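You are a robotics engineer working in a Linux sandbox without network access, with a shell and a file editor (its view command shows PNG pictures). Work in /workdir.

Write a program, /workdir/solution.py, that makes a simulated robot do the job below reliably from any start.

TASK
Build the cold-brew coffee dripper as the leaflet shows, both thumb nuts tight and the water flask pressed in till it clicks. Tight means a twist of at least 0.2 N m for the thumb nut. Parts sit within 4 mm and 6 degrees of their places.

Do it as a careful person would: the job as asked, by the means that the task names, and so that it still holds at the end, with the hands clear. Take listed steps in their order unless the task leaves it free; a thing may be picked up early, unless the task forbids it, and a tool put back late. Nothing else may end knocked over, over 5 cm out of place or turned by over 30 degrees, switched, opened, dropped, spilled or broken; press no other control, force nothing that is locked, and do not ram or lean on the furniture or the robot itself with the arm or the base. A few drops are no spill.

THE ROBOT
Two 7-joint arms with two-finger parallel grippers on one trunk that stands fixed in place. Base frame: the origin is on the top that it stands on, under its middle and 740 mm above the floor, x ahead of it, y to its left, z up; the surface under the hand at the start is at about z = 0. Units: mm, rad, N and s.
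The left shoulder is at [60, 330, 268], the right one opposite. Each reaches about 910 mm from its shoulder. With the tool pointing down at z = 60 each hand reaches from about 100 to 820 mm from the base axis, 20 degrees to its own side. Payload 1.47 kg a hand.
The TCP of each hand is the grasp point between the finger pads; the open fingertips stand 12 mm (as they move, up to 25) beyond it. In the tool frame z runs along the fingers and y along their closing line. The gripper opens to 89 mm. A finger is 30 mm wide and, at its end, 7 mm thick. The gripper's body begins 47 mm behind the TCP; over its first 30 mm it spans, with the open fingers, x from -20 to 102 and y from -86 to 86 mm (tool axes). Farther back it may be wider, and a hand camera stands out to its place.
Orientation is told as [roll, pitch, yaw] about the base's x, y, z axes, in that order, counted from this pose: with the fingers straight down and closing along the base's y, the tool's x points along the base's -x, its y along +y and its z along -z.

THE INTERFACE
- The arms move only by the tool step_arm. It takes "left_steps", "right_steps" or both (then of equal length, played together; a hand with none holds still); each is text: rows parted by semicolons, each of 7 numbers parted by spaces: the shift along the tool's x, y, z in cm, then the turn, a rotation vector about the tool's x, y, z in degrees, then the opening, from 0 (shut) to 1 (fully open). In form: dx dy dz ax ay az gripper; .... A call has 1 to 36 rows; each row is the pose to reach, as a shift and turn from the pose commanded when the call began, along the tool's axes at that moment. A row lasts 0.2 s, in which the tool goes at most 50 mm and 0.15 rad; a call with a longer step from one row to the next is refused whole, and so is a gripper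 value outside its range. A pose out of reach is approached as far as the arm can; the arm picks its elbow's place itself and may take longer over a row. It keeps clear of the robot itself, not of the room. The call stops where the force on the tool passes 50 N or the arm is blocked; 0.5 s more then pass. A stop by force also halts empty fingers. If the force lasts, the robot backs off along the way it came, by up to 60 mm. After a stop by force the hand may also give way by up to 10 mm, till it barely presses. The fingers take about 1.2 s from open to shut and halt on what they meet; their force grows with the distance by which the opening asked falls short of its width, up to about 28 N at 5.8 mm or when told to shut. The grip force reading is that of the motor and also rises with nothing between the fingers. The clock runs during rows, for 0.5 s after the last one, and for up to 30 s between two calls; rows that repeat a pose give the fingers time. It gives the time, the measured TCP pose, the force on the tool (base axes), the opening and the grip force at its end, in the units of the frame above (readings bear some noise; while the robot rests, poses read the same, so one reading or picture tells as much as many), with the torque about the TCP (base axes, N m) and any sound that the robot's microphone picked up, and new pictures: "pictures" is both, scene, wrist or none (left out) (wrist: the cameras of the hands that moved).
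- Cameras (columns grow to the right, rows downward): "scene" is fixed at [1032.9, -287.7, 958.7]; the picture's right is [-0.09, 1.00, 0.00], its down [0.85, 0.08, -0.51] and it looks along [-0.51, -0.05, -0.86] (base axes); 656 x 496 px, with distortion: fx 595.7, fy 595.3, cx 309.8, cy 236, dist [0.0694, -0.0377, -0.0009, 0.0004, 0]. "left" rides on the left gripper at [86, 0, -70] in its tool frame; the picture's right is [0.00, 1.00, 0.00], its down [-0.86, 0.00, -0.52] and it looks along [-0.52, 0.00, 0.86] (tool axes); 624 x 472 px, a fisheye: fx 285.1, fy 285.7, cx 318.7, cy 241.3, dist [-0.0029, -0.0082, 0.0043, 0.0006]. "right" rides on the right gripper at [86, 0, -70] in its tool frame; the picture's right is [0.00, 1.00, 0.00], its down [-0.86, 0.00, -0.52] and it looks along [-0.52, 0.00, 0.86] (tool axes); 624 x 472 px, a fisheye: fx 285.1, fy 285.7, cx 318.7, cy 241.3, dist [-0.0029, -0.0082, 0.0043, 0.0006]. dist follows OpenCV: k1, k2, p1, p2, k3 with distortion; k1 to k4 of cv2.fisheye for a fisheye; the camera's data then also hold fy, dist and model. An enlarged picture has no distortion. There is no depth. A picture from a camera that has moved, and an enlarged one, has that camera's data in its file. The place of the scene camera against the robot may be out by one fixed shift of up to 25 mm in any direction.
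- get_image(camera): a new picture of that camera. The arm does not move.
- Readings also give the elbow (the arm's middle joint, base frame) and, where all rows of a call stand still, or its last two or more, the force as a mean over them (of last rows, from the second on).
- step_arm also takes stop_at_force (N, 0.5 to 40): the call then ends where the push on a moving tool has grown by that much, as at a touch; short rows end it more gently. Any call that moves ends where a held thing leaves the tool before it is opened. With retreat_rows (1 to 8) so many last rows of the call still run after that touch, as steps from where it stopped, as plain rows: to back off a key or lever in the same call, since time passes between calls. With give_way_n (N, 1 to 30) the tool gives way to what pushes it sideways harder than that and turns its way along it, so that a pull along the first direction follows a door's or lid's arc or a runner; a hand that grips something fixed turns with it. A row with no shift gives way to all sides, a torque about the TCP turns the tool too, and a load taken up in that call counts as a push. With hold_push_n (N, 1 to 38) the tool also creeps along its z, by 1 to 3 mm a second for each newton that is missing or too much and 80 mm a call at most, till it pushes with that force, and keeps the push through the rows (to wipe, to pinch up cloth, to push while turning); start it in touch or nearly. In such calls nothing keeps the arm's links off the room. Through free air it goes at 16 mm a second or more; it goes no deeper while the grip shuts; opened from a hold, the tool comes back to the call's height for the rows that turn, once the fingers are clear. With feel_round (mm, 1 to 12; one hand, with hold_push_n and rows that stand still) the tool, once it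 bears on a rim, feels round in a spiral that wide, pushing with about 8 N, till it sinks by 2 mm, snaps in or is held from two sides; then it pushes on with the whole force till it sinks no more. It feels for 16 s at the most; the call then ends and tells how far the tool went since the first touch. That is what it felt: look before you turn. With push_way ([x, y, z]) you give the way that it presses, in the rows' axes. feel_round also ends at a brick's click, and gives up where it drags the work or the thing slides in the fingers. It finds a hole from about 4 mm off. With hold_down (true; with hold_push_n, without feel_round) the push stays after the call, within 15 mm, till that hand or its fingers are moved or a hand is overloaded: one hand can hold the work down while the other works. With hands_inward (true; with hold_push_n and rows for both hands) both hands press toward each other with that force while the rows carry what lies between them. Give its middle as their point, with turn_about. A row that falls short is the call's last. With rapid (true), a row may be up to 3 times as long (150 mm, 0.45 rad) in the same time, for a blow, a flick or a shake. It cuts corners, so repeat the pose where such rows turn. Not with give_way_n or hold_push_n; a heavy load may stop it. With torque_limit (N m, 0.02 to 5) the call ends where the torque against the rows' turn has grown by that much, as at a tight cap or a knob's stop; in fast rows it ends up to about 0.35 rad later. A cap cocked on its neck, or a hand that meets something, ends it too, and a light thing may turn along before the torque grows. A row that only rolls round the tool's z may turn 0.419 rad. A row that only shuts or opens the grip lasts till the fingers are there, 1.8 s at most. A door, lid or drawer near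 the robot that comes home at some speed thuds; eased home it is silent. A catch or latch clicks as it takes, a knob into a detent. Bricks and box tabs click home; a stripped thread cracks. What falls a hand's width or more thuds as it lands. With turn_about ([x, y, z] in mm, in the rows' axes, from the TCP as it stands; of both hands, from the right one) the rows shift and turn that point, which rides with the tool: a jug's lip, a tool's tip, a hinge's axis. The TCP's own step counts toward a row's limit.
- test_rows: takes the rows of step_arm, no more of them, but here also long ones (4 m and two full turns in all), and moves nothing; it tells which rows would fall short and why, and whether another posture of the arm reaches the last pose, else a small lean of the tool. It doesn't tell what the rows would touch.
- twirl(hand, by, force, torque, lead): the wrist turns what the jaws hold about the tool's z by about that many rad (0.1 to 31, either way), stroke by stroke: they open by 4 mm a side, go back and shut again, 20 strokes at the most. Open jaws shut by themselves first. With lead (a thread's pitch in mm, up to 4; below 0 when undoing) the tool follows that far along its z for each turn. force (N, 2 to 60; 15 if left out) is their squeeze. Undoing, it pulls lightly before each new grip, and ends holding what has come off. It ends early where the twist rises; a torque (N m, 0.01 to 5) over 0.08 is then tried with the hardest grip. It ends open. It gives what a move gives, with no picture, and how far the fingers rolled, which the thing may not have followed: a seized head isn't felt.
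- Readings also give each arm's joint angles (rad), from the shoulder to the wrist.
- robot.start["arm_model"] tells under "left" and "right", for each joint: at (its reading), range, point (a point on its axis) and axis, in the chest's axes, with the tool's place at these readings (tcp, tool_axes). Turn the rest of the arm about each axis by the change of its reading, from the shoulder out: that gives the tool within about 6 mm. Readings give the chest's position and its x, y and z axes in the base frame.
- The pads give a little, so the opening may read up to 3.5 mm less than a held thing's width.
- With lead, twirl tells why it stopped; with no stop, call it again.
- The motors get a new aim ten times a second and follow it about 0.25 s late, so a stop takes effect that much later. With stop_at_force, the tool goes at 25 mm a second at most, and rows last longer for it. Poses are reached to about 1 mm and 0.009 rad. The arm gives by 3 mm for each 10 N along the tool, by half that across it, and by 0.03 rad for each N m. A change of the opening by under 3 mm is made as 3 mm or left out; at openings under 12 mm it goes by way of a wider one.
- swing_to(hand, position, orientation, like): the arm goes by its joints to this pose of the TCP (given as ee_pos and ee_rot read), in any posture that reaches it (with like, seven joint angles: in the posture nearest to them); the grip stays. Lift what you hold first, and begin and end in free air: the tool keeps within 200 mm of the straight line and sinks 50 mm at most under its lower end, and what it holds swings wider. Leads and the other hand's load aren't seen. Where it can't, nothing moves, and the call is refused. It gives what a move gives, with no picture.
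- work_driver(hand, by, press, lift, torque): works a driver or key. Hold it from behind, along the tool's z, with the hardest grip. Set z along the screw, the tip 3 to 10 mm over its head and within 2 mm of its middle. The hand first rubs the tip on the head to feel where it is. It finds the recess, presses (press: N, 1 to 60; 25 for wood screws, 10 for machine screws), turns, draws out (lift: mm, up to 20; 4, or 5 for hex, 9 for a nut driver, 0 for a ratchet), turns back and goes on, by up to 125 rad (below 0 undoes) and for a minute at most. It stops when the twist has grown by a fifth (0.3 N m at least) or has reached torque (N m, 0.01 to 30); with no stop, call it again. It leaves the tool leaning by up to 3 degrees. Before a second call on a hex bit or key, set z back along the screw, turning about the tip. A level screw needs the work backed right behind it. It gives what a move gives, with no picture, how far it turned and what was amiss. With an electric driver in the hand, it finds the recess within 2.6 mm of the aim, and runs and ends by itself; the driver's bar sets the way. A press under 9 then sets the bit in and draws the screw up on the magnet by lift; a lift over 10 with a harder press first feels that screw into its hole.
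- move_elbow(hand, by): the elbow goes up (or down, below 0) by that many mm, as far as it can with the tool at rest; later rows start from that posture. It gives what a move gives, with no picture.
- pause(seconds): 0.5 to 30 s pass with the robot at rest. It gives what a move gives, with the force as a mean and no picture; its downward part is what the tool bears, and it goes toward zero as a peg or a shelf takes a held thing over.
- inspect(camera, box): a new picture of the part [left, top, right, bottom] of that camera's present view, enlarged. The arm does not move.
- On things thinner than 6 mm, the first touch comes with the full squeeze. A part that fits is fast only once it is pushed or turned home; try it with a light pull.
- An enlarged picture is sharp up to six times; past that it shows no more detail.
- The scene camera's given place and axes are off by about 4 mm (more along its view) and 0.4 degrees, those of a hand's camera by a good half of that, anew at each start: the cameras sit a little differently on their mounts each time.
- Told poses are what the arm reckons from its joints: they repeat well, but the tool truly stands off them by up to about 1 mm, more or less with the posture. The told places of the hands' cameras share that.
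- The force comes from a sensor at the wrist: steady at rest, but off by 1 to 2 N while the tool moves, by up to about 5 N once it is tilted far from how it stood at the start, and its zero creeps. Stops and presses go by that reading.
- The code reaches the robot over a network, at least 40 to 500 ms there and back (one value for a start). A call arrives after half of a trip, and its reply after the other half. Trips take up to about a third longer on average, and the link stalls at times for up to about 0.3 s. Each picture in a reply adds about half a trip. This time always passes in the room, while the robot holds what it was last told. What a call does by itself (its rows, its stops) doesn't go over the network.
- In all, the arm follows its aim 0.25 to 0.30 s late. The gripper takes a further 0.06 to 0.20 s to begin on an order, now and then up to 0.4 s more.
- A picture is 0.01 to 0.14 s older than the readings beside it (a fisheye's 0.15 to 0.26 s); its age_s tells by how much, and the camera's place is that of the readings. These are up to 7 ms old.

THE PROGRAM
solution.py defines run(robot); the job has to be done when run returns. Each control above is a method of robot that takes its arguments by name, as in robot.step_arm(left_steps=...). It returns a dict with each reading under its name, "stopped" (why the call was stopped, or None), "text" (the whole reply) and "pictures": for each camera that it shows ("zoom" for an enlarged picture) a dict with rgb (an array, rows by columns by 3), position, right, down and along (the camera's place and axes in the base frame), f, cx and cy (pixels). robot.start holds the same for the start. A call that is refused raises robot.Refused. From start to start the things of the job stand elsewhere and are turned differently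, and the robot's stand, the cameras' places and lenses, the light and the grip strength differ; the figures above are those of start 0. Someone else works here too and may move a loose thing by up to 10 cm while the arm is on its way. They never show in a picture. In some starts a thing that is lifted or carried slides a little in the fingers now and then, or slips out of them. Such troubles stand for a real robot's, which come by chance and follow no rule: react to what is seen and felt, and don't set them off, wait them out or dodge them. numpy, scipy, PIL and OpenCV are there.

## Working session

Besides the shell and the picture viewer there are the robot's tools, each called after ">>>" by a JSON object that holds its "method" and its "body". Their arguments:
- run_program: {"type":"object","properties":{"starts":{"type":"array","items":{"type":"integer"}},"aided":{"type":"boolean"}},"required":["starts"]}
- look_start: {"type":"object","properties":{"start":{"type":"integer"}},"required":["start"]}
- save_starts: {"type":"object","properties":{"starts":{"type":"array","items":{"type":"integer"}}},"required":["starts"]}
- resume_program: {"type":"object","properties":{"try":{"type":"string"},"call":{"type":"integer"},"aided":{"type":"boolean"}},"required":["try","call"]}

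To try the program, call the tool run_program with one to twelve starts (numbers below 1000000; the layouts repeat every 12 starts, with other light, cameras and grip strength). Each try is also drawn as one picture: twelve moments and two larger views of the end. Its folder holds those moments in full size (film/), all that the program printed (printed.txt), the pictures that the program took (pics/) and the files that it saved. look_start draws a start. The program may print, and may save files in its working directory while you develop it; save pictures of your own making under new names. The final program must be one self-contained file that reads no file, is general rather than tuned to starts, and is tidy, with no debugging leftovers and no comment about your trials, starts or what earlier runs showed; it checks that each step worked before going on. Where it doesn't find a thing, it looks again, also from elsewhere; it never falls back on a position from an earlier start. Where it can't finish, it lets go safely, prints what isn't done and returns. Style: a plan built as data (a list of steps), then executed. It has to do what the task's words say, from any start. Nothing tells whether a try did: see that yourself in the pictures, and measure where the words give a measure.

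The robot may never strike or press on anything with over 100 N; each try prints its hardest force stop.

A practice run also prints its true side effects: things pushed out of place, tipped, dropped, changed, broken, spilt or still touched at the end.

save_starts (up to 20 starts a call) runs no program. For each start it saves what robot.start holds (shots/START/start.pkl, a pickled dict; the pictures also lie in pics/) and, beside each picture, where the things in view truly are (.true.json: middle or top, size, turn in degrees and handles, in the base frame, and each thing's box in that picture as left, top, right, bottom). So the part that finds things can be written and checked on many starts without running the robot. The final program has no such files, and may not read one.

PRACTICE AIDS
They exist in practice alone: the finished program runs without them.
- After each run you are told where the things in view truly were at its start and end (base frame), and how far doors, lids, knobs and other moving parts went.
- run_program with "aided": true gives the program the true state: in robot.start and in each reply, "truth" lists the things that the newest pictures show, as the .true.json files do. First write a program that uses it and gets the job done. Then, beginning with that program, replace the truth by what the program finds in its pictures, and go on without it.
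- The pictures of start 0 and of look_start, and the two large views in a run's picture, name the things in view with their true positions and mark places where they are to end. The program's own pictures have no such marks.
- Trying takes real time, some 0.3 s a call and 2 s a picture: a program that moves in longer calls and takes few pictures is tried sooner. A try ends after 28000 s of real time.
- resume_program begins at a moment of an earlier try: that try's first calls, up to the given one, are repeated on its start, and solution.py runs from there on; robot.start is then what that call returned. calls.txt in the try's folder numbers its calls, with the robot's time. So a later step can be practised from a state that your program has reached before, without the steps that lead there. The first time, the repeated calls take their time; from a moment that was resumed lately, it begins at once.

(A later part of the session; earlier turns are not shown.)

```bash
cd /workdir; wc -l src/*; cat build.sh; cat src/00_head* src/10_geometry*
```

```text
    15 src/00_head.py
   314 src/10_geometry.py
   120 src/20_parts.py
   216 src/30_vision.py
   250 src/33_finding.py
   165 src/40_arm.py
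   381 src/50_planning.py
   185 src/60_rig.py
   333 src/70_scout.py
   438 src/80_work.py
    30 src/90_plan.py
  2447 total
#!/bin/sh
# build.sh [extra files appended]
cd /workdir; cat src/*.py "$@" > solution.py; python3 -c "import ast;ast.parse(open('solution.py').read())" && wc -l solution.py
"""Builds the cold-brew coffee dripper of the leaflet."""

import collections
import contextlib
import copy
import functools
import itertools
from dataclasses import dataclass

import cv2
import numpy as np
from scipy import ndimage
from scipy.sparse import csgraph
from scipy.spatial.transform import Rotation

# ---------------------------------------------------------------- geometry

X, Y, Z = np.eye(3)


def unit(v):
    v = np.asarray(v, float)
    return v / (np.linalg.norm(v, axis=-1, keepdims=True) + 1e-12)


def spin(axis, angle):
    """Rotation matrices about a coordinate axis (0, 1, 2), for any shape of angles in rad."""
    angle = np.asarray(angle, float)
    i, j = (axis + 1) % 3, (axis + 2) % 3
    m = np.zeros(angle.shape + (3, 3))
    m[..., axis, axis] = 1
    m[..., i, i] = m[..., j, j] = np.cos(angle)
    m[..., j, i] = np.sin(angle)
    m[..., i, j] = -np.sin(angle)
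    return m


def turn(vector):
    return Rotation.from_rotvec(vector).as_matrix()


def turn_vector(matrix):
    return Rotation.from_matrix(matrix).as_rotvec()


def turn_onto(a, b):
    """The smallest rotation that takes direction a to direction b."""
    axis = np.cross(a, b)
    if np.linalg.norm(axis) < 1e-9:
        axis = np.cross(a, X if abs(a[0]) < 0.9 else Y)
    return turn(unit(axis) * angle_between(a, b))


def angle_between(a, b):
    return np.arccos(np.clip(np.sum(unit(a) * unit(b), -1), -1, 1))


def wrap(angle):
    return (angle + np.pi) % (2 * np.pi) - np.pi


def heading(angle, rise=0.0):
    return np.array([np.cos(angle) * np.cos(rise), np.sin(angle) * np.cos(rise), np.sin(rise)])


def frame(position=(0, 0, 0), axes=None):
    pose = np.eye(4)
    pose[:3, 3] = position
    if axes is not None:
        pose[:3, :3] = axes
    return pose


def inverse(pose):
    return frame(-pose[:3, 3] @ pose[:3, :3], pose[:3, :3].T)


def shifted(pose, by):
    return frame(pose[:3, 3] + by, pose[:3, :3])


def to_world(pose, points):
    return np.asarray(points, float) @ pose[:3, :3].T + pose[:3, 3]


def carried(poses, points):
    """The same points, carried along by each of several poses."""
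    poses = np.asarray(poses)
    return points @ poses[..., :3, :3].swapaxes(-1, -2) + poses[..., None, :3, 3]


def to_local(pose, points):
    return (np.asarray(points, float) - pose[:3, 3]) @ pose[:3, :3]


def blend(a, b, share):
    rotation = turn(share * turn_vector(b[:3, :3] @ a[:3, :3].T))
    return frame(a[:3, 3] + share * (b[:3, 3] - a[:3, 3]), rotation @ a[:3, :3])


def apart(a, b):
    """Distance (mm) and angle (rad) between two poses."""
    return np.linalg.norm(a[:3, 3] - b[:3, 3]), np.linalg.norm(turn_vector(a[:3, :3].T @ b[:3, :3]))


# ---------------------------------------------------------------- solids


class Region:
    """Signed distance to a plane region that is given as an outline followed by its holes."""

    def __init__(self, loops):
        self.low = loops[0].min(0) - 6
        extent = loops[0].max(0) + 6 - self.low
        self.cell = max(0.1, np.sqrt(extent.prod()) / 600)
        mask = np.zeros(np.ceil(extent / self.cell).astype(int)[::-1] + 1, np.uint8)
        for k, loop in enumerate(loops):
            corners = np.round((loop - self.low) / self.cell * 16).astype(np.int32)
            cv2.fillPoly(mask, [corners], int(k == 0), shift=4)
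        outside = cv2.distanceTransform(1 - mask, cv2.DIST_L2, cv2.DIST_MASK_PRECISE)
        inside = cv2.distanceTransform(mask, cv2.DIST_L2, cv2.DIST_MASK_PRECISE)
        self.field = (outside - np.maximum(inside - 1, 0)) * self.cell

    def __call__(self, u, v):
        u, v = (u - self.low[0]) / self.cell, (v - self.low[1]) / self.cell
        cu, cv = np.clip(u, 0, self.field.shape[1] - 1), np.clip(v, 0, self.field.shape[0] - 1)
        near = self.field[(cv + 0.5).astype(int), (cu + 0.5).astype(int)]
        beyond = np.hypot(u - cu, v - cv) * self.cell
        return np.where(beyond > 0, np.hypot(near - 6, beyond + 6), near)


def spaced(low, high, spacing):
    return np.linspace(low, high, int(np.ceil(np.max(np.abs(high - low)) / spacing)) + 1)


def along_lines(starts, ends, spacing):
    """Evenly spaced points, with their tangents, on straight segments."""
    lengths = np.linalg.norm(ends - starts, axis=1)
    marks = np.concatenate([[0], np.cumsum(lengths)])
    at = np.arange(spacing / 2, marks[-1], spacing)
    index = np.searchsorted(marks, at, side="right") - 1
    tangents = unit(ends - starts)[index]
    return starts[index] + tangents * (at - marks[index])[:, None], tangents


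class Slab:
    """A plane region drawn out along z."""

    def __init__(self, loops, bottom, top):
        self.loops, self.bottom, self.top = [np.array(loop, float) for loop in loops], bottom, top
        self.region = Region(self.loops)
        self.box = np.array([[*self.loops[0].min(0), bottom], [*self.loops[0].max(0), top]])

    def distance(self, p):
        flat = self.region(p[..., 0], p[..., 1])
        rise = np.maximum(self.bottom - p[..., 2], p[..., 2] - self.top)
        return np.minimum(np.maximum(flat, rise), 0) + np.hypot(np.maximum(flat, 0), np.maximum(rise, 0))

    def edges(self, eye, spacing):
        starts, ends = [], []
        for loop in self.loops:
            low, high = (np.insert(loop, 2, z, axis=1) for z in (self.bottom, self.top))
            side = np.roll(low, -1, 0) - low
            sharp = angle_between(side, np.roll(side, 1, 0)) > 0.7
            starts += [low, high, low[sharp]]
            ends += [np.roll(low, -1, 0), np.roll(high, -1, 0), high[sharp]]
        return along_lines(np.vstack(starts), np.vstack(ends), spacing)

    def skin(self, spacing):
        flat = np.vstack([along_lines(loop, np.roll(loop, -1, 0), spacing)[0] for loop in self.loops])
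        return np.vstack([np.insert(flat, 2, z, axis=1) for z in spaced(self.bottom, self.top, spacing)])


class Lathe:
    """A profile of (radius, z) corners turned about z."""

    def __init__(self, profile, centre=(0, 0), plain=()):
        self.profile, self.centre = np.array(profile, float), np.array([*centre, 0.0])
        self.rims = np.array([p for k, p in enumerate(self.profile) if p[0] > 0 and k not in plain])
        mirrored = self.profile.copy()
        mirrored[mirrored[:, 0] == 0, 0] = -30
        self.region = Region([mirrored])
        radius, z = self.profile[:, 0].max(), self.profile[:, 1]
        self.box = self.centre + [[-radius, -radius, z.min()], [radius, radius, z.max()]]

    def distance(self, p):
        return self.region(np.hypot(p[..., 0] - self.centre[0], p[..., 1] - self.centre[1]), p[..., 2])

    def edges(self, eye, spacing):
        points, tangents = [], []
        for radius, z in self.rims:
            a = np.linspace(0, 2 * np.pi, max(8, int(2 * np.pi * radius / spacing)), endpoint=False)
            points.append(np.stack([radius * np.cos(a), radius * np.sin(a), np.full_like(a, z)], 1))
            tangents.append(np.stack([-np.sin(a), np.cos(a), 0 * a], 1))
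        eye = eye - self.centre
        for (r0, z0), (r1, z1) in zip(self.profile, self.profile[1:]):
            if z1 - z0 < 0.6 * spacing:
                continue
            cosine = (r0 + (eye[2] - z0) * (r1 - r0) / (z1 - z0)) / (np.hypot(eye[0], eye[1]) + 1e-9)
            if abs(cosine) < 1:
                rays = np.array([heading(np.arctan2(eye[1], eye[0]) + s * np.arccos(cosine)) for s in (1, -1)])
                outline = along_lines(rays * r0 + Z * z0, rays * r1 + Z * z1, spacing)
                points.append(outline[0])
                tangents.append(outline[1])
        return np.vstack(points) + self.centre, np.vstack(tangents)

    def skin(self, spacing):
        rows = np.vstack([self.rims, along_lines(self.profile[:-1], self.profile[1:], spacing)[0]])
        points = [r * heading(a) + z * Z for r, z in rows for a in spaced(0, 2 * np.pi, spacing / max(r, 1))[1:]]
        return np.array(points) + self.centre


class Taper:
    """A block between two level rectangles, each given as (z, least x, most x, least y, most y)."""

    def __init__(self, one, other):
        self.low, self.high = np.array(sorted([one, other]), float)
        both = np.array([self.low, self.high])
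        self.box = np.array([both[:, [1, 3, 0]].min(0), both[:, [2, 4, 0]].max(0)])
        self.slant = 1 / np.hypot(1, (self.high - self.low)[1:] / (self.high - self.low)[0])

    def distance(self, p):
        share = np.clip((p[..., 2] - self.low[0]) / (self.high[0] - self.low[0]), 0, 1)[..., None]
        sides = (p[..., [0, 0, 1, 1]] - self.low[1:] - share * (self.high - self.low)[1:]) * self.slant
        gaps = np.stack([np.maximum(-sides[..., 0], sides[..., 1]), np.maximum(-sides[..., 2], sides[..., 3]),
                         np.maximum(self.low[0] - p[..., 2], p[..., 2] - self.high[0])])
        return np.minimum(gaps.max(0), 0) + np.linalg.norm(np.maximum(gaps, 0), axis=0)

    def edges(self, eye, spacing):
        low, high = (np.array([[r[1], r[3], r[0]], [r[2], r[3], r[0]], [r[2], r[4], r[0]], [r[1], r[4], r[0]]])
                     for r in (self.low, self.high))
        return along_lines(np.vstack([low, high, low]),
                           np.vstack([np.roll(low, 1, 0), np.roll(high, 1, 0), high]), spacing)

    def skin(self, spacing):
        levels, points = spaced(self.low, self.high, spacing), []
        for k, (z, x0, x1, y0, y1) in enumerate(levels):
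            points += [(x, y, z) for x in spaced(x0, x1, spacing) for y in spaced(y0, y1, spacing)
                       if k in (0, len(levels) - 1) or x in (x0, x1) or y in (y0, y1)]
        return np.array(points)


class Balls:
    """A cluster of balls."""

    def __init__(self, middles, radii):
        self.middles, self.radii = middles, radii
        self.box = np.array([(middles - radii[:, None]).min(0), (middles + radii[:, None]).max(0)])

    def distance(self, p):
        return np.min(np.linalg.norm(p[..., None, :] - self.middles, axis=-1) - self.radii, -1)


class Ground:
    """All that lies under z = 0."""

    box = np.array([[-2e3, -2e3, -1e3], [2e3, 2e3, 0]])

    def distance(self, p):
        return p[..., 2]


class Shape:
    """A union of solids."""

    def __init__(self, *solids):
        self.solids = solids
        self.box = np.array([np.min([s.box[0] for s in solids], 0), np.max([s.box[1] for s in solids], 0)])
        self.middle = self.box.mean(0)
        self.corners = np.array(list(itertools.product(*self.box.T)))
        self.reach = np.linalg.norm(self.box[1] - self.middle)

    def distance(self, points):
        return np.min([s.distance(points) for s in self.solids], 0)

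    @functools.cache
    def skin(self, spacing):
        return np.vstack([s.skin(spacing) for s in self.solids])

    def centroid(self):
        return self.skin(self.reach / 20).mean(0)

    def edges(self, eye, spacing):
        """Creases and outlines seen from eye, as points and tangents."""
        points, tangents = (np.vstack(a) for a in zip(*[s.edges(eye, spacing) for s in self.solids]))
        seen = ~self.hides(points, eye)
        return points[seen], tangents[seen]

    def hides(self, points, eye, margin=-0.3):
        """Which of the points this shape covers from eye."""
        rays = unit(eye - points)
        with np.errstate(divide="ignore", invalid="ignore"):
            cuts = (self.box[:, None] + np.array([-1, 1])[:, None, None] * max(margin, 0) - points) / rays
        at = np.maximum(np.nanmax(cuts.min(0), 1), 0.5)
        end = np.minimum(np.nanmin(cuts.max(0), 1), np.linalg.norm(eye - points, axis=1))
        covered = np.zeros(len(points), bool)
        live = np.flatnonzero(at < end)
        for step in range(60):
            if not len(live):
                break
            gap = self.distance(points[live] + rays[live] * at[live, None]) - margin
            covered[live[gap < 0]] = True
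            at[live] += np.maximum(gap, 0.6 + 0.12 * step)
            live = live[(gap >= 0) & (at[live] < end[live])]
        return covered


def circle(radius, x=0.0, start=0.0, end=360.0, y=0.0):
    a = np.radians(np.linspace(start, end, max(4, int(abs(end - start) / 5)), endpoint=end - start < 360))
    return np.stack([x + radius * np.cos(a), y + radius * np.sin(a)], 1)


def rectangle(length, width, x=0.0, y=0.0, corner=0.0):
    signs = [(1, 1), (-1, 1), (-1, -1), (1, -1)]
    middles = [(x + s * (length / 2 - corner), y + t * (width / 2 - corner)) for s, t in signs]
    if not corner:
        return np.array(middles)
    return np.vstack([circle(corner, mx, 90 * k, 90 * k + 90, my) for k, (mx, my) in enumerate(middles)])


def shelf_outline(length, width, corner, boss):
    bar = rectangle(length, width, corner=corner)
    meet = np.degrees(np.arcsin(width / 2 / boss))
    quarter = len(bar) // 4
    return np.vstack([bar[:quarter], circle(boss, 0, meet, 180 - meet), bar[quarter:3 * quarter],
                      circle(boss, 0, 180 + meet, 360 - meet), bar[3 * quarter:]])
```

```bash
cd /workdir; cat src/20_parts* src/40_arm*
```

```text
# ---------------------------------------------------------------- the kit (mm; z is up in the finished dripper)


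@dataclass(eq=False)
class Kind:
    name: str
    shape: Shape
    colour: str = ""
    folds: int = 0          # equal turns about z; 0 for a round part
    grip: tuple = ()        # lowest z, highest z and width of the stretch that the pads take
    leans: tuple = (0, -15, 15, -30, 30, -45, 45, -60, 60, -75, -90, 90, -135, 135)    # degrees from the tool to -z
    play: tuple = ((0.4, 0.4, 0.3), (0.003, 0.003, 0.004))     # how far (mm, rad) it may stand off its place
    stands: bool = True     # whether it stays upright on a flat top
    clarity: float = 1.0    # how well its edges show; less for glass


def turned(profile, plain=()):
    return Shape(Lathe(profile, plain=plain))


def block(length, width, x, y, bottom, top):
    return Slab([rectangle(length, width, x, y)], bottom, top)


def ring(inner, outer, bottom, top, centre=(0, 0)):
    return Lathe([(inner, bottom), (outer, bottom), (outer, top), (inner, top)], centre)


SPAN = 75.1
BOARD_TOP = 11.0
SOCKETS = [rectangle(16.8, 16.8, x) for x in (SPAN, -SPAN)]

PLINTH = Kind("plinth", Shape(Slab([rectangle(210, 110, corner=12.5), *SOCKETS], 2, 34), ring(30.15, 34, 34, 38.1)),
              "walnut", 2, play=(1e-3, 1e-5))
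POST = Kind("post", Shape(block(16, 16, 0, 0, 0, 122), block(12, 12, 0, 0, 122, 222),
                          Lathe([(0, 222), (3.7, 222), (3.7, 245), (2.7, 246), (0, 246)], plain=(1, 2))),
            "beech", 4, (62, 121, 16), (-45, -55, -65, -90, 75, 90), (0.3, (0.006, 0.006, 0.02)), False)
WIDE_SHELF = Kind("wide shelf", Shape(Slab([shelf_outline(190, 34, 8.5, 37), circle(23.3),
                                            rectangle(13, 13, SPAN), rectangle(13, 13, -SPAN)], 0.3, 10)),
                  "walnut", 2, (0, 10, 74), (0,))
NARROW_SHELF = Kind("narrow shelf", Shape(Slab([shelf_outline(190, 34, 8.5, 27), circle(13.4),
                                                circle(4.5, SPAN), circle(4.5, -SPAN)], 0.3, 10)),
                    "walnut", 2, (0, 10, 54), (0,))
CARAFE = Kind("carafe", turned([(0, 0), (27, 0), (29, 2), (29, 51), (22, 69), (24, 77), (24, 79), (22, 79),
                                (20, 69), (27, 51), (27, 4), (0, 4)], plain=(1, 3, 4, 5, 7, 8, 9, 10)),
              "green", 0, (3, 51, 58), clarity=0.75)
GLASS = Kind("grounds glass", turned([(0, 0), (21.3, 0), (22.5, 1.4), (22.5, 22), (27.5, 22), (27.5, 70), (25, 70),
                                      (25, 45.1), (0, 45.1)], plain=(1,)),
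             "coffee", 0, (22, 70, 55), clarity=0.85)
SIEVE = Kind("sieve", turned([(0, 0), (22.9, 0), (22.9, 2.7), (22.1, 3.1), (3, 3.1), (3, 24), (8, 24), (8, 39),
                              (7, 40), (0, 40)], plain=(2,)),
             "steel", 0, (24, 39, 16))
NUT = Kind("thumb nut", turned([(4.25, 0), (9, 0), (9, 4), (13.6, 4), (13.6, 16), (4.25, 16)]),
           "brass", 0, (4, 16, 27), (0, -20, 20, -40, 40, -62, 62, -90, 90, -118, 118, 180))
VALVE = Kind("valve", turned([(0, 0), (1.4, 0), (3, 9), (12.7, 9), (12.7, 28), (20.75, 28), (20.75, 46), (16.3, 46),
                              (15.4, 45), (15.4, 32), (0, 32)], plain=(2, 9)),
             "brass", 0, (28, 46, 41.5), stands=False)
FLASK = Kind("flask", turned([(0, 0), (14.2, 0), (15, 0.8), (15, 16.7), (29, 27.8), (29, 85), (26.5, 85), (26.5, 30),
                              (0, 30)], plain=(1, 7)),
             "blue", 0, (28, 85, 58), clarity=0.82)
LID = Kind("lid", turned([(0, 0), (25.8, 0), (25.8, 7), (29, 7), (29, 12), (28, 13), (7.9, 13), (10, 28), (8, 30),
                          (0, 30)], plain=(1, 2, 5)),
           "walnut", 0, (15, 29, 20))

TALL_HOLDER, LOW_HOLDER = (300, -110), (300, -25)
TABLE = Kind("table", Shape(Ground()))
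BOARD = Kind("parts board", Shape(block(740, 340, 0, 0, 0, BOARD_TOP)), "grey", 2)
FIXTURES = Kind("rails and holders",
                Shape(block(10, 115, -100, -92.5, BOARD_TOP, 19), block(10, 115, 60, -92.5, BOARD_TOP, 21),
                      block(180, 10, -255, 95, BOARD_TOP, 19), block(180, 10, -255, -15, BOARD_TOP, 19),
                      ring(13.4, 19, BOARD_TOP, 39, TALL_HOLDER), ring(15.8, 22, BOARD_TOP, 23, LOW_HOLDER)),
                "", 1)
LEAFLET = Kind("leaflet", Shape(Taper((0, -210, 210, -99, -93), (267, -210, 210, 37, 43)),
                                Taper((0, -210, 210, -97, 97), (6, -210, 210, -97, 97))), "paper", 1)
SHEETS = {BOARD: ((-370, -170, BOARD_TOP), (740, 0, 0), (0, 340, 0)),     # a corner and the sides of the big face
          LEAFLET: ((-210, -99, 0), (420, 0, 0), (0, 136, 267))}
MAST = Kind("mast", Shape(Lathe([(0, 0), (52, 0), (52, 55), (42, 75), (30, 100), (0, 100)]),
                          block(190, 56, -12, 0, 100, 130), Taper((130, -22, 20, -18, 18), (900, -140, 20, -18, 18))))
STAND = Kind("arm base", turned([(0, 0), (63, 0), (63, 12), (46, 12), (46, 320), (0, 320)]))

FENCE = Kind("room that the cameras don't search",
             Shape(Slab([rectangle(3000, 3000), rectangle(1600, 1580, 400)], 0, 900)))
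HAZE = Kind("room that unseen things may take",
            Shape(Slab([rectangle(2400, 2400), circle(250, 60, y=330), circle(250, 60, y=-330)], 0, 290)))
CROWD = Kind("room that unseen parts may take", Shape(block(1000, 620, 0, 0, 0, 90)))


@dataclass(eq=False)
class Body:
    kind: Kind
    pose: np.ndarray
    home: np.ndarray = None     # its pose on the plinth, once it is part of the dripper

    @property
    def shape(self):
        return self.kind.shape

    @property
    def middle(self):
        return to_world(self.pose, self.shape.middle)

    @property
    def tilt(self):
        return angle_between(self.pose[:3, 2], Z)


def gaps(points, bodies, limit=28.0):
    """Distances from points to the nearest of the bodies; limit where that is farther."""
    flat = points.reshape(-1, 3)
    least = np.full(len(flat), float(limit))
    low, high = flat.min(0), flat.max(0)
    for body in bodies:
        corners = to_world(body.pose, body.shape.corners)
        start, end = corners.min(0) - limit, corners.max(0) + limit
        if np.all(start < high) and np.all(end > low):
            near = np.flatnonzero(np.all((flat > start) & (flat < end), 1))
            least[near] = np.minimum(least[near], body.shape.distance(to_local(body.pose, flat[near])))
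    return least.reshape(points.shape[:-1])


# ---------------------------------------------------------------- the arms and hands as models

SIDES = ("right", "left")
OTHER = {"right": "left", "left": "right"}
PARKED = {"right": (130, -600, 400), "left": (310, 410, 450)}
SHOULDER = {"left": np.array([60.0, 330, 268]), "right": np.array([60.0, -330, 268])}
JOINT_SIGN = {"left": np.array([-1.0, 1, -1, 1, -1, 1, -1]), "right": np.ones(7)}
JOINT_LOW = np.array([-3.054, -2.024, -3.054, -0.052, -3.054, -1.658, -3.054])
JOINT_HIGH = np.array([3.054, 2.059, 3.054, 3.159, 3.054, 3.106, 3.054])
JOINT_LEVERS = np.array([500.0, 500, 300, 400, 200, 250, 110])     # mm that the hand goes for each rad
RAISE = np.array([0, -1.0, 0, 0, 0, -0.4, 0])                       # turns of the joints that raise the hand
GAZE = np.radians(18)                                               # lean of the tool from a line of sight
UPPER_ARM, FOREARM, WRIST = np.array([52.5, 0, 293]), np.array([-77.5, 0, 342.5]), np.array([-76, 0, 246.9])
POINTING_DOWN = np.diag([-1.0, 1, -1])
FULL_GAP = 88.9
PAD_LENGTH, PAD_HALF_WIDTH = 42.0, 15.0


def links(side, joints):
    """Axes of the seven links, and the places of the elbow, the wrist and the TCP."""
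    joints = np.asarray(joints) * JOINT_SIGN[side]
    axes = [spin(2, joints[..., 0])]
    for k in range(1, 7):
        axes.append(axes[-1] @ spin(2 - k % 2, joints[..., k]))
    elbow = SHOULDER[side] + axes[2] @ UPPER_ARM
    wrist = elbow + axes[3] @ FOREARM
    return axes, elbow, wrist, wrist + axes[5] @ WRIST


def tool_pose(side, joints):
    axes, _, _, tcp = links(side, joints)
    pose = np.zeros(tcp.shape[:-1] + (4, 4))
    pose[..., :3, :3], pose[..., :3, 3], pose[..., 3, 3] = axes[6] * [-1, -1, 1], tcp, 1
    return pose


def joint_room(joints):
    return np.minimum(joints - JOINT_LOW, JOINT_HIGH - joints)


def postures(side, pose):
    """Joint angles that reach a tool pose, in closed form for each angle of the last joint."""
    q7 = np.linspace(-2.9, 2.9, 84)
    wrist_axes = pose[:3, :3] @ spin(2, -q7 - np.pi)
    line = pose[:3, 3] - wrist_axes @ WRIST - SHOULDER[side]
    reach = np.linalg.norm(line, axis=1)
    upper, fore = np.linalg.norm(UPPER_ARM), np.linalg.norm(FOREARM)
    found = []
    with np.errstate(invalid="ignore"):
        q4 = (np.arccos((reach ** 2 - upper ** 2 - fore ** 2) / (2 * upper * fore))
              + angle_between(UPPER_ARM, FOREARM))
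        in_forearm = unit(spin(1, -q4) @ UPPER_ARM + FOREARM)
        in_wrist = np.einsum("nji,nj->ni", wrist_axes, unit(line))
        for bend in (1, -1):
            q6 = wrap(bend * np.arccos(in_forearm[:, 2] / np.hypot(in_wrist[:, 0], in_wrist[:, 2]))
                      - np.arctan2(in_wrist[:, 0], in_wrist[:, 2]))
            unbent = np.einsum("nij,nj->ni", spin(1, q6), in_wrist)
            q5 = wrap(np.arctan2(0, in_forearm[:, 0]) - np.arctan2(unbent[:, 1], unbent[:, 0]))
            m = wrist_axes @ spin(1, -q6) @ spin(2, -q5) @ spin(1, -q4)
            for s in (1, -1):
                found.append(np.stack([np.arctan2(s * m[:, 1, 2], s * m[:, 0, 2]), s * np.arccos(m[:, 2, 2]),
                                       np.arctan2(s * m[:, 2, 1], -s * m[:, 2, 0]), q4, q5, q6, q7], 1))
    found = np.concatenate(found) * JOINT_SIGN[side]
    return found[np.all(joint_room(found) > 0.1, 1)]


def strain(side, joints):
    """How awkward a posture is: a low elbow, twisted links, joints near their ends, a straight elbow or wrist."""
    elbow = links(side, joints)[1]
    return ((np.maximum(0, 520 - elbow[..., 2]) / 110) ** 2 + 0.25 * joints[..., 2] ** 2
            + 0.25 * joints[..., 4] ** 2 + 8 * np.sum(np.maximum(0, 0.45 - joint_room(joints)) ** 2, -1)
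            + 8 * np.maximum(0, 0.85 - joints[..., 3]) ** 2 + 5 * np.maximum(0, 0.4 - np.abs(joints[..., 5])) ** 2)


def follow(side, joints, poses):
    """The joint angles with which an arm follows tool poses, or None where it can't."""
    path = []
    for pose in poses:
        before = joints
        for _ in range(8):
            axes, elbow, wrist, tcp = links(side, joints)
            miss = np.concatenate([(pose[:3, 3] - tcp) / 300, turn_vector(pose[:3, :3] @ (axes[6] * [-1, -1, 1]).T)])
            if np.linalg.norm(miss) < 1e-3:
                break
            hinges = np.array([axes[k][:, 2 - k % 2] for k in range(7)]) * JOINT_SIGN[side][:, None]
            levers = tcp - np.array([SHOULDER[side]] * 3 + [elbow, wrist, wrist, tcp])
            jacobian = np.hstack([np.cross(hinges, levers) / 300, hinges])
            joints = joints + jacobian @ np.linalg.solve(jacobian.T @ jacobian + 1e-4 * np.eye(6), miss)
        else:
            return None
        if joint_room(joints).min() < 0.05 or np.abs(joints - before).max() > 0.5:
            return None
        path.append(joints)


def straight(start, end, spacing=15.0):
    """Tool poses along the straight way from start to end, without the first."""
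    distance, angle = apart(start, end)
    count = max(1, int(np.ceil(max(distance / spacing, angle / 0.12))))
    return [blend(start, end, (k + 1) / count) for k in range(count)]


def arm_balls(side, joints):
    """Middles of balls that fill an arm, from the shoulder to the flange; their radii are BALL_RADII."""
    axes, elbow, wrist, tcp = links(side, joints)
    shoulder = SHOULDER[side]
    balls = [shoulder + axes[1] @ [0, y * JOINT_SIGN[side][0], z] for y, z in ((80, 0), (80, 55), (80, 110), (20, 130))]
    balls += [shoulder + axes[2] @ np.array(p, float) for p in ((0, 0, 190), (25, 0, 245), (52, 0, 293))]
    balls += [elbow + axes[3] @ np.array([-77.5 * min(1, z / 80), 0, z]) for z in np.linspace(45, 342.5, 7)]
    balls += [(wrist + tcp) / 2 - axes[6][..., 2] * 115] + [tcp - axes[6][..., 2] * z for z in (245, 205, 170)]
    return np.stack(balls, -2)


BALL_RADII = np.array([47.0] * 4 + [45] * 3 + [44] * 7 + [42] * 4)
BALL_BULGES = np.array([10.0] * 4 + [30, 55, 60] + [60, 55, 35, 30, 40, 50, 50] + [15, 8, 5, 8])
FOREARM_BALLS, WRIST_BALLS = 7, 12
HAND_BALLS = np.array([[0, 22, -115], [0, -22, -115], [0, 50, -60], [0, -50, -60], [0, 0, -20], [92, 0, -82],
                       [-40, 0, -98]], float)
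HAND_BALL_RADII = np.array([36.0, 36, 28, 28, 30, 26, 24])


def fingertip(gap):
    """How far the fingertips stand beyond the TCP; they swing on links of 55 mm."""
    return np.sqrt(55 ** 2 - ((gap - 18) / 2) ** 2) - 30


class Hand:
    """The gripper at one opening, in the tool frame."""

    def __init__(self, gap):
        half, tip = gap / 2, fingertip(gap)
        knee_y = np.interp(gap, [0, 27, 58, 89], [52, 64, 74, 86])
        knee_z = np.interp(gap, [0, 27, 58, 89], [-38, -45, -53, -62])
        root = tip - PAD_LENGTH

        def pair(*pieces):
            return [Taper(*[(z, -x, x, *sorted((s * y0, s * y1))) for z, x, y0, y1 in piece])
                    for piece in pieces for s in (1, -1)]

        fingers = pair([(tip, 15, half, half + 7), (tip - 11, 15, half, half + 7)],
                       [(tip - 11, 15.5, half, half + 13), (root, 15.5, half, half + 13)])
        linkage = pair([(root, 14, half + 3, half + 16), (-72, 14, 14, 26)],
                       [(root + 3, 9, half + 8, half + 18), (knee_z, 9, knee_y - 24, knee_y)],
                       [(knee_z, 7, knee_y - 24, knee_y + 2), (-88, 7, 40, max(52, knee_y - 18))])
        housing = Taper((-46, -23, 23, -52, 52), (-150, -38, 38, -46, 46))
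        extras = [Taper((-78, -58, -25, -18, 18), (-117, -58, -25, -18, 18)),
                  Taper((-62, 75, 104, -18, 18), (-100, 80, 112, -18, 18)),
                  Taper((-85, 72, 90, -8, 8), (-125, 30, 48, -8, 8))]
        self.shape = Shape(*fingers, *linkage, housing)
        self.fine = Shape(*fingers).skin(5.2)
        self.coarse = Shape(*linkage, housing, *extras).skin(13)
        self.points = np.vstack([self.fine, self.coarse])
        self.radii = np.concatenate([np.zeros(len(self.fine)), np.full(len(self.coarse), 4.0)])


@functools.cache
def hand_at(gap):
    return Hand(gap)


def hand(gap):
    return hand_at(round(min(max(gap, 0), FULL_GAP)))
```

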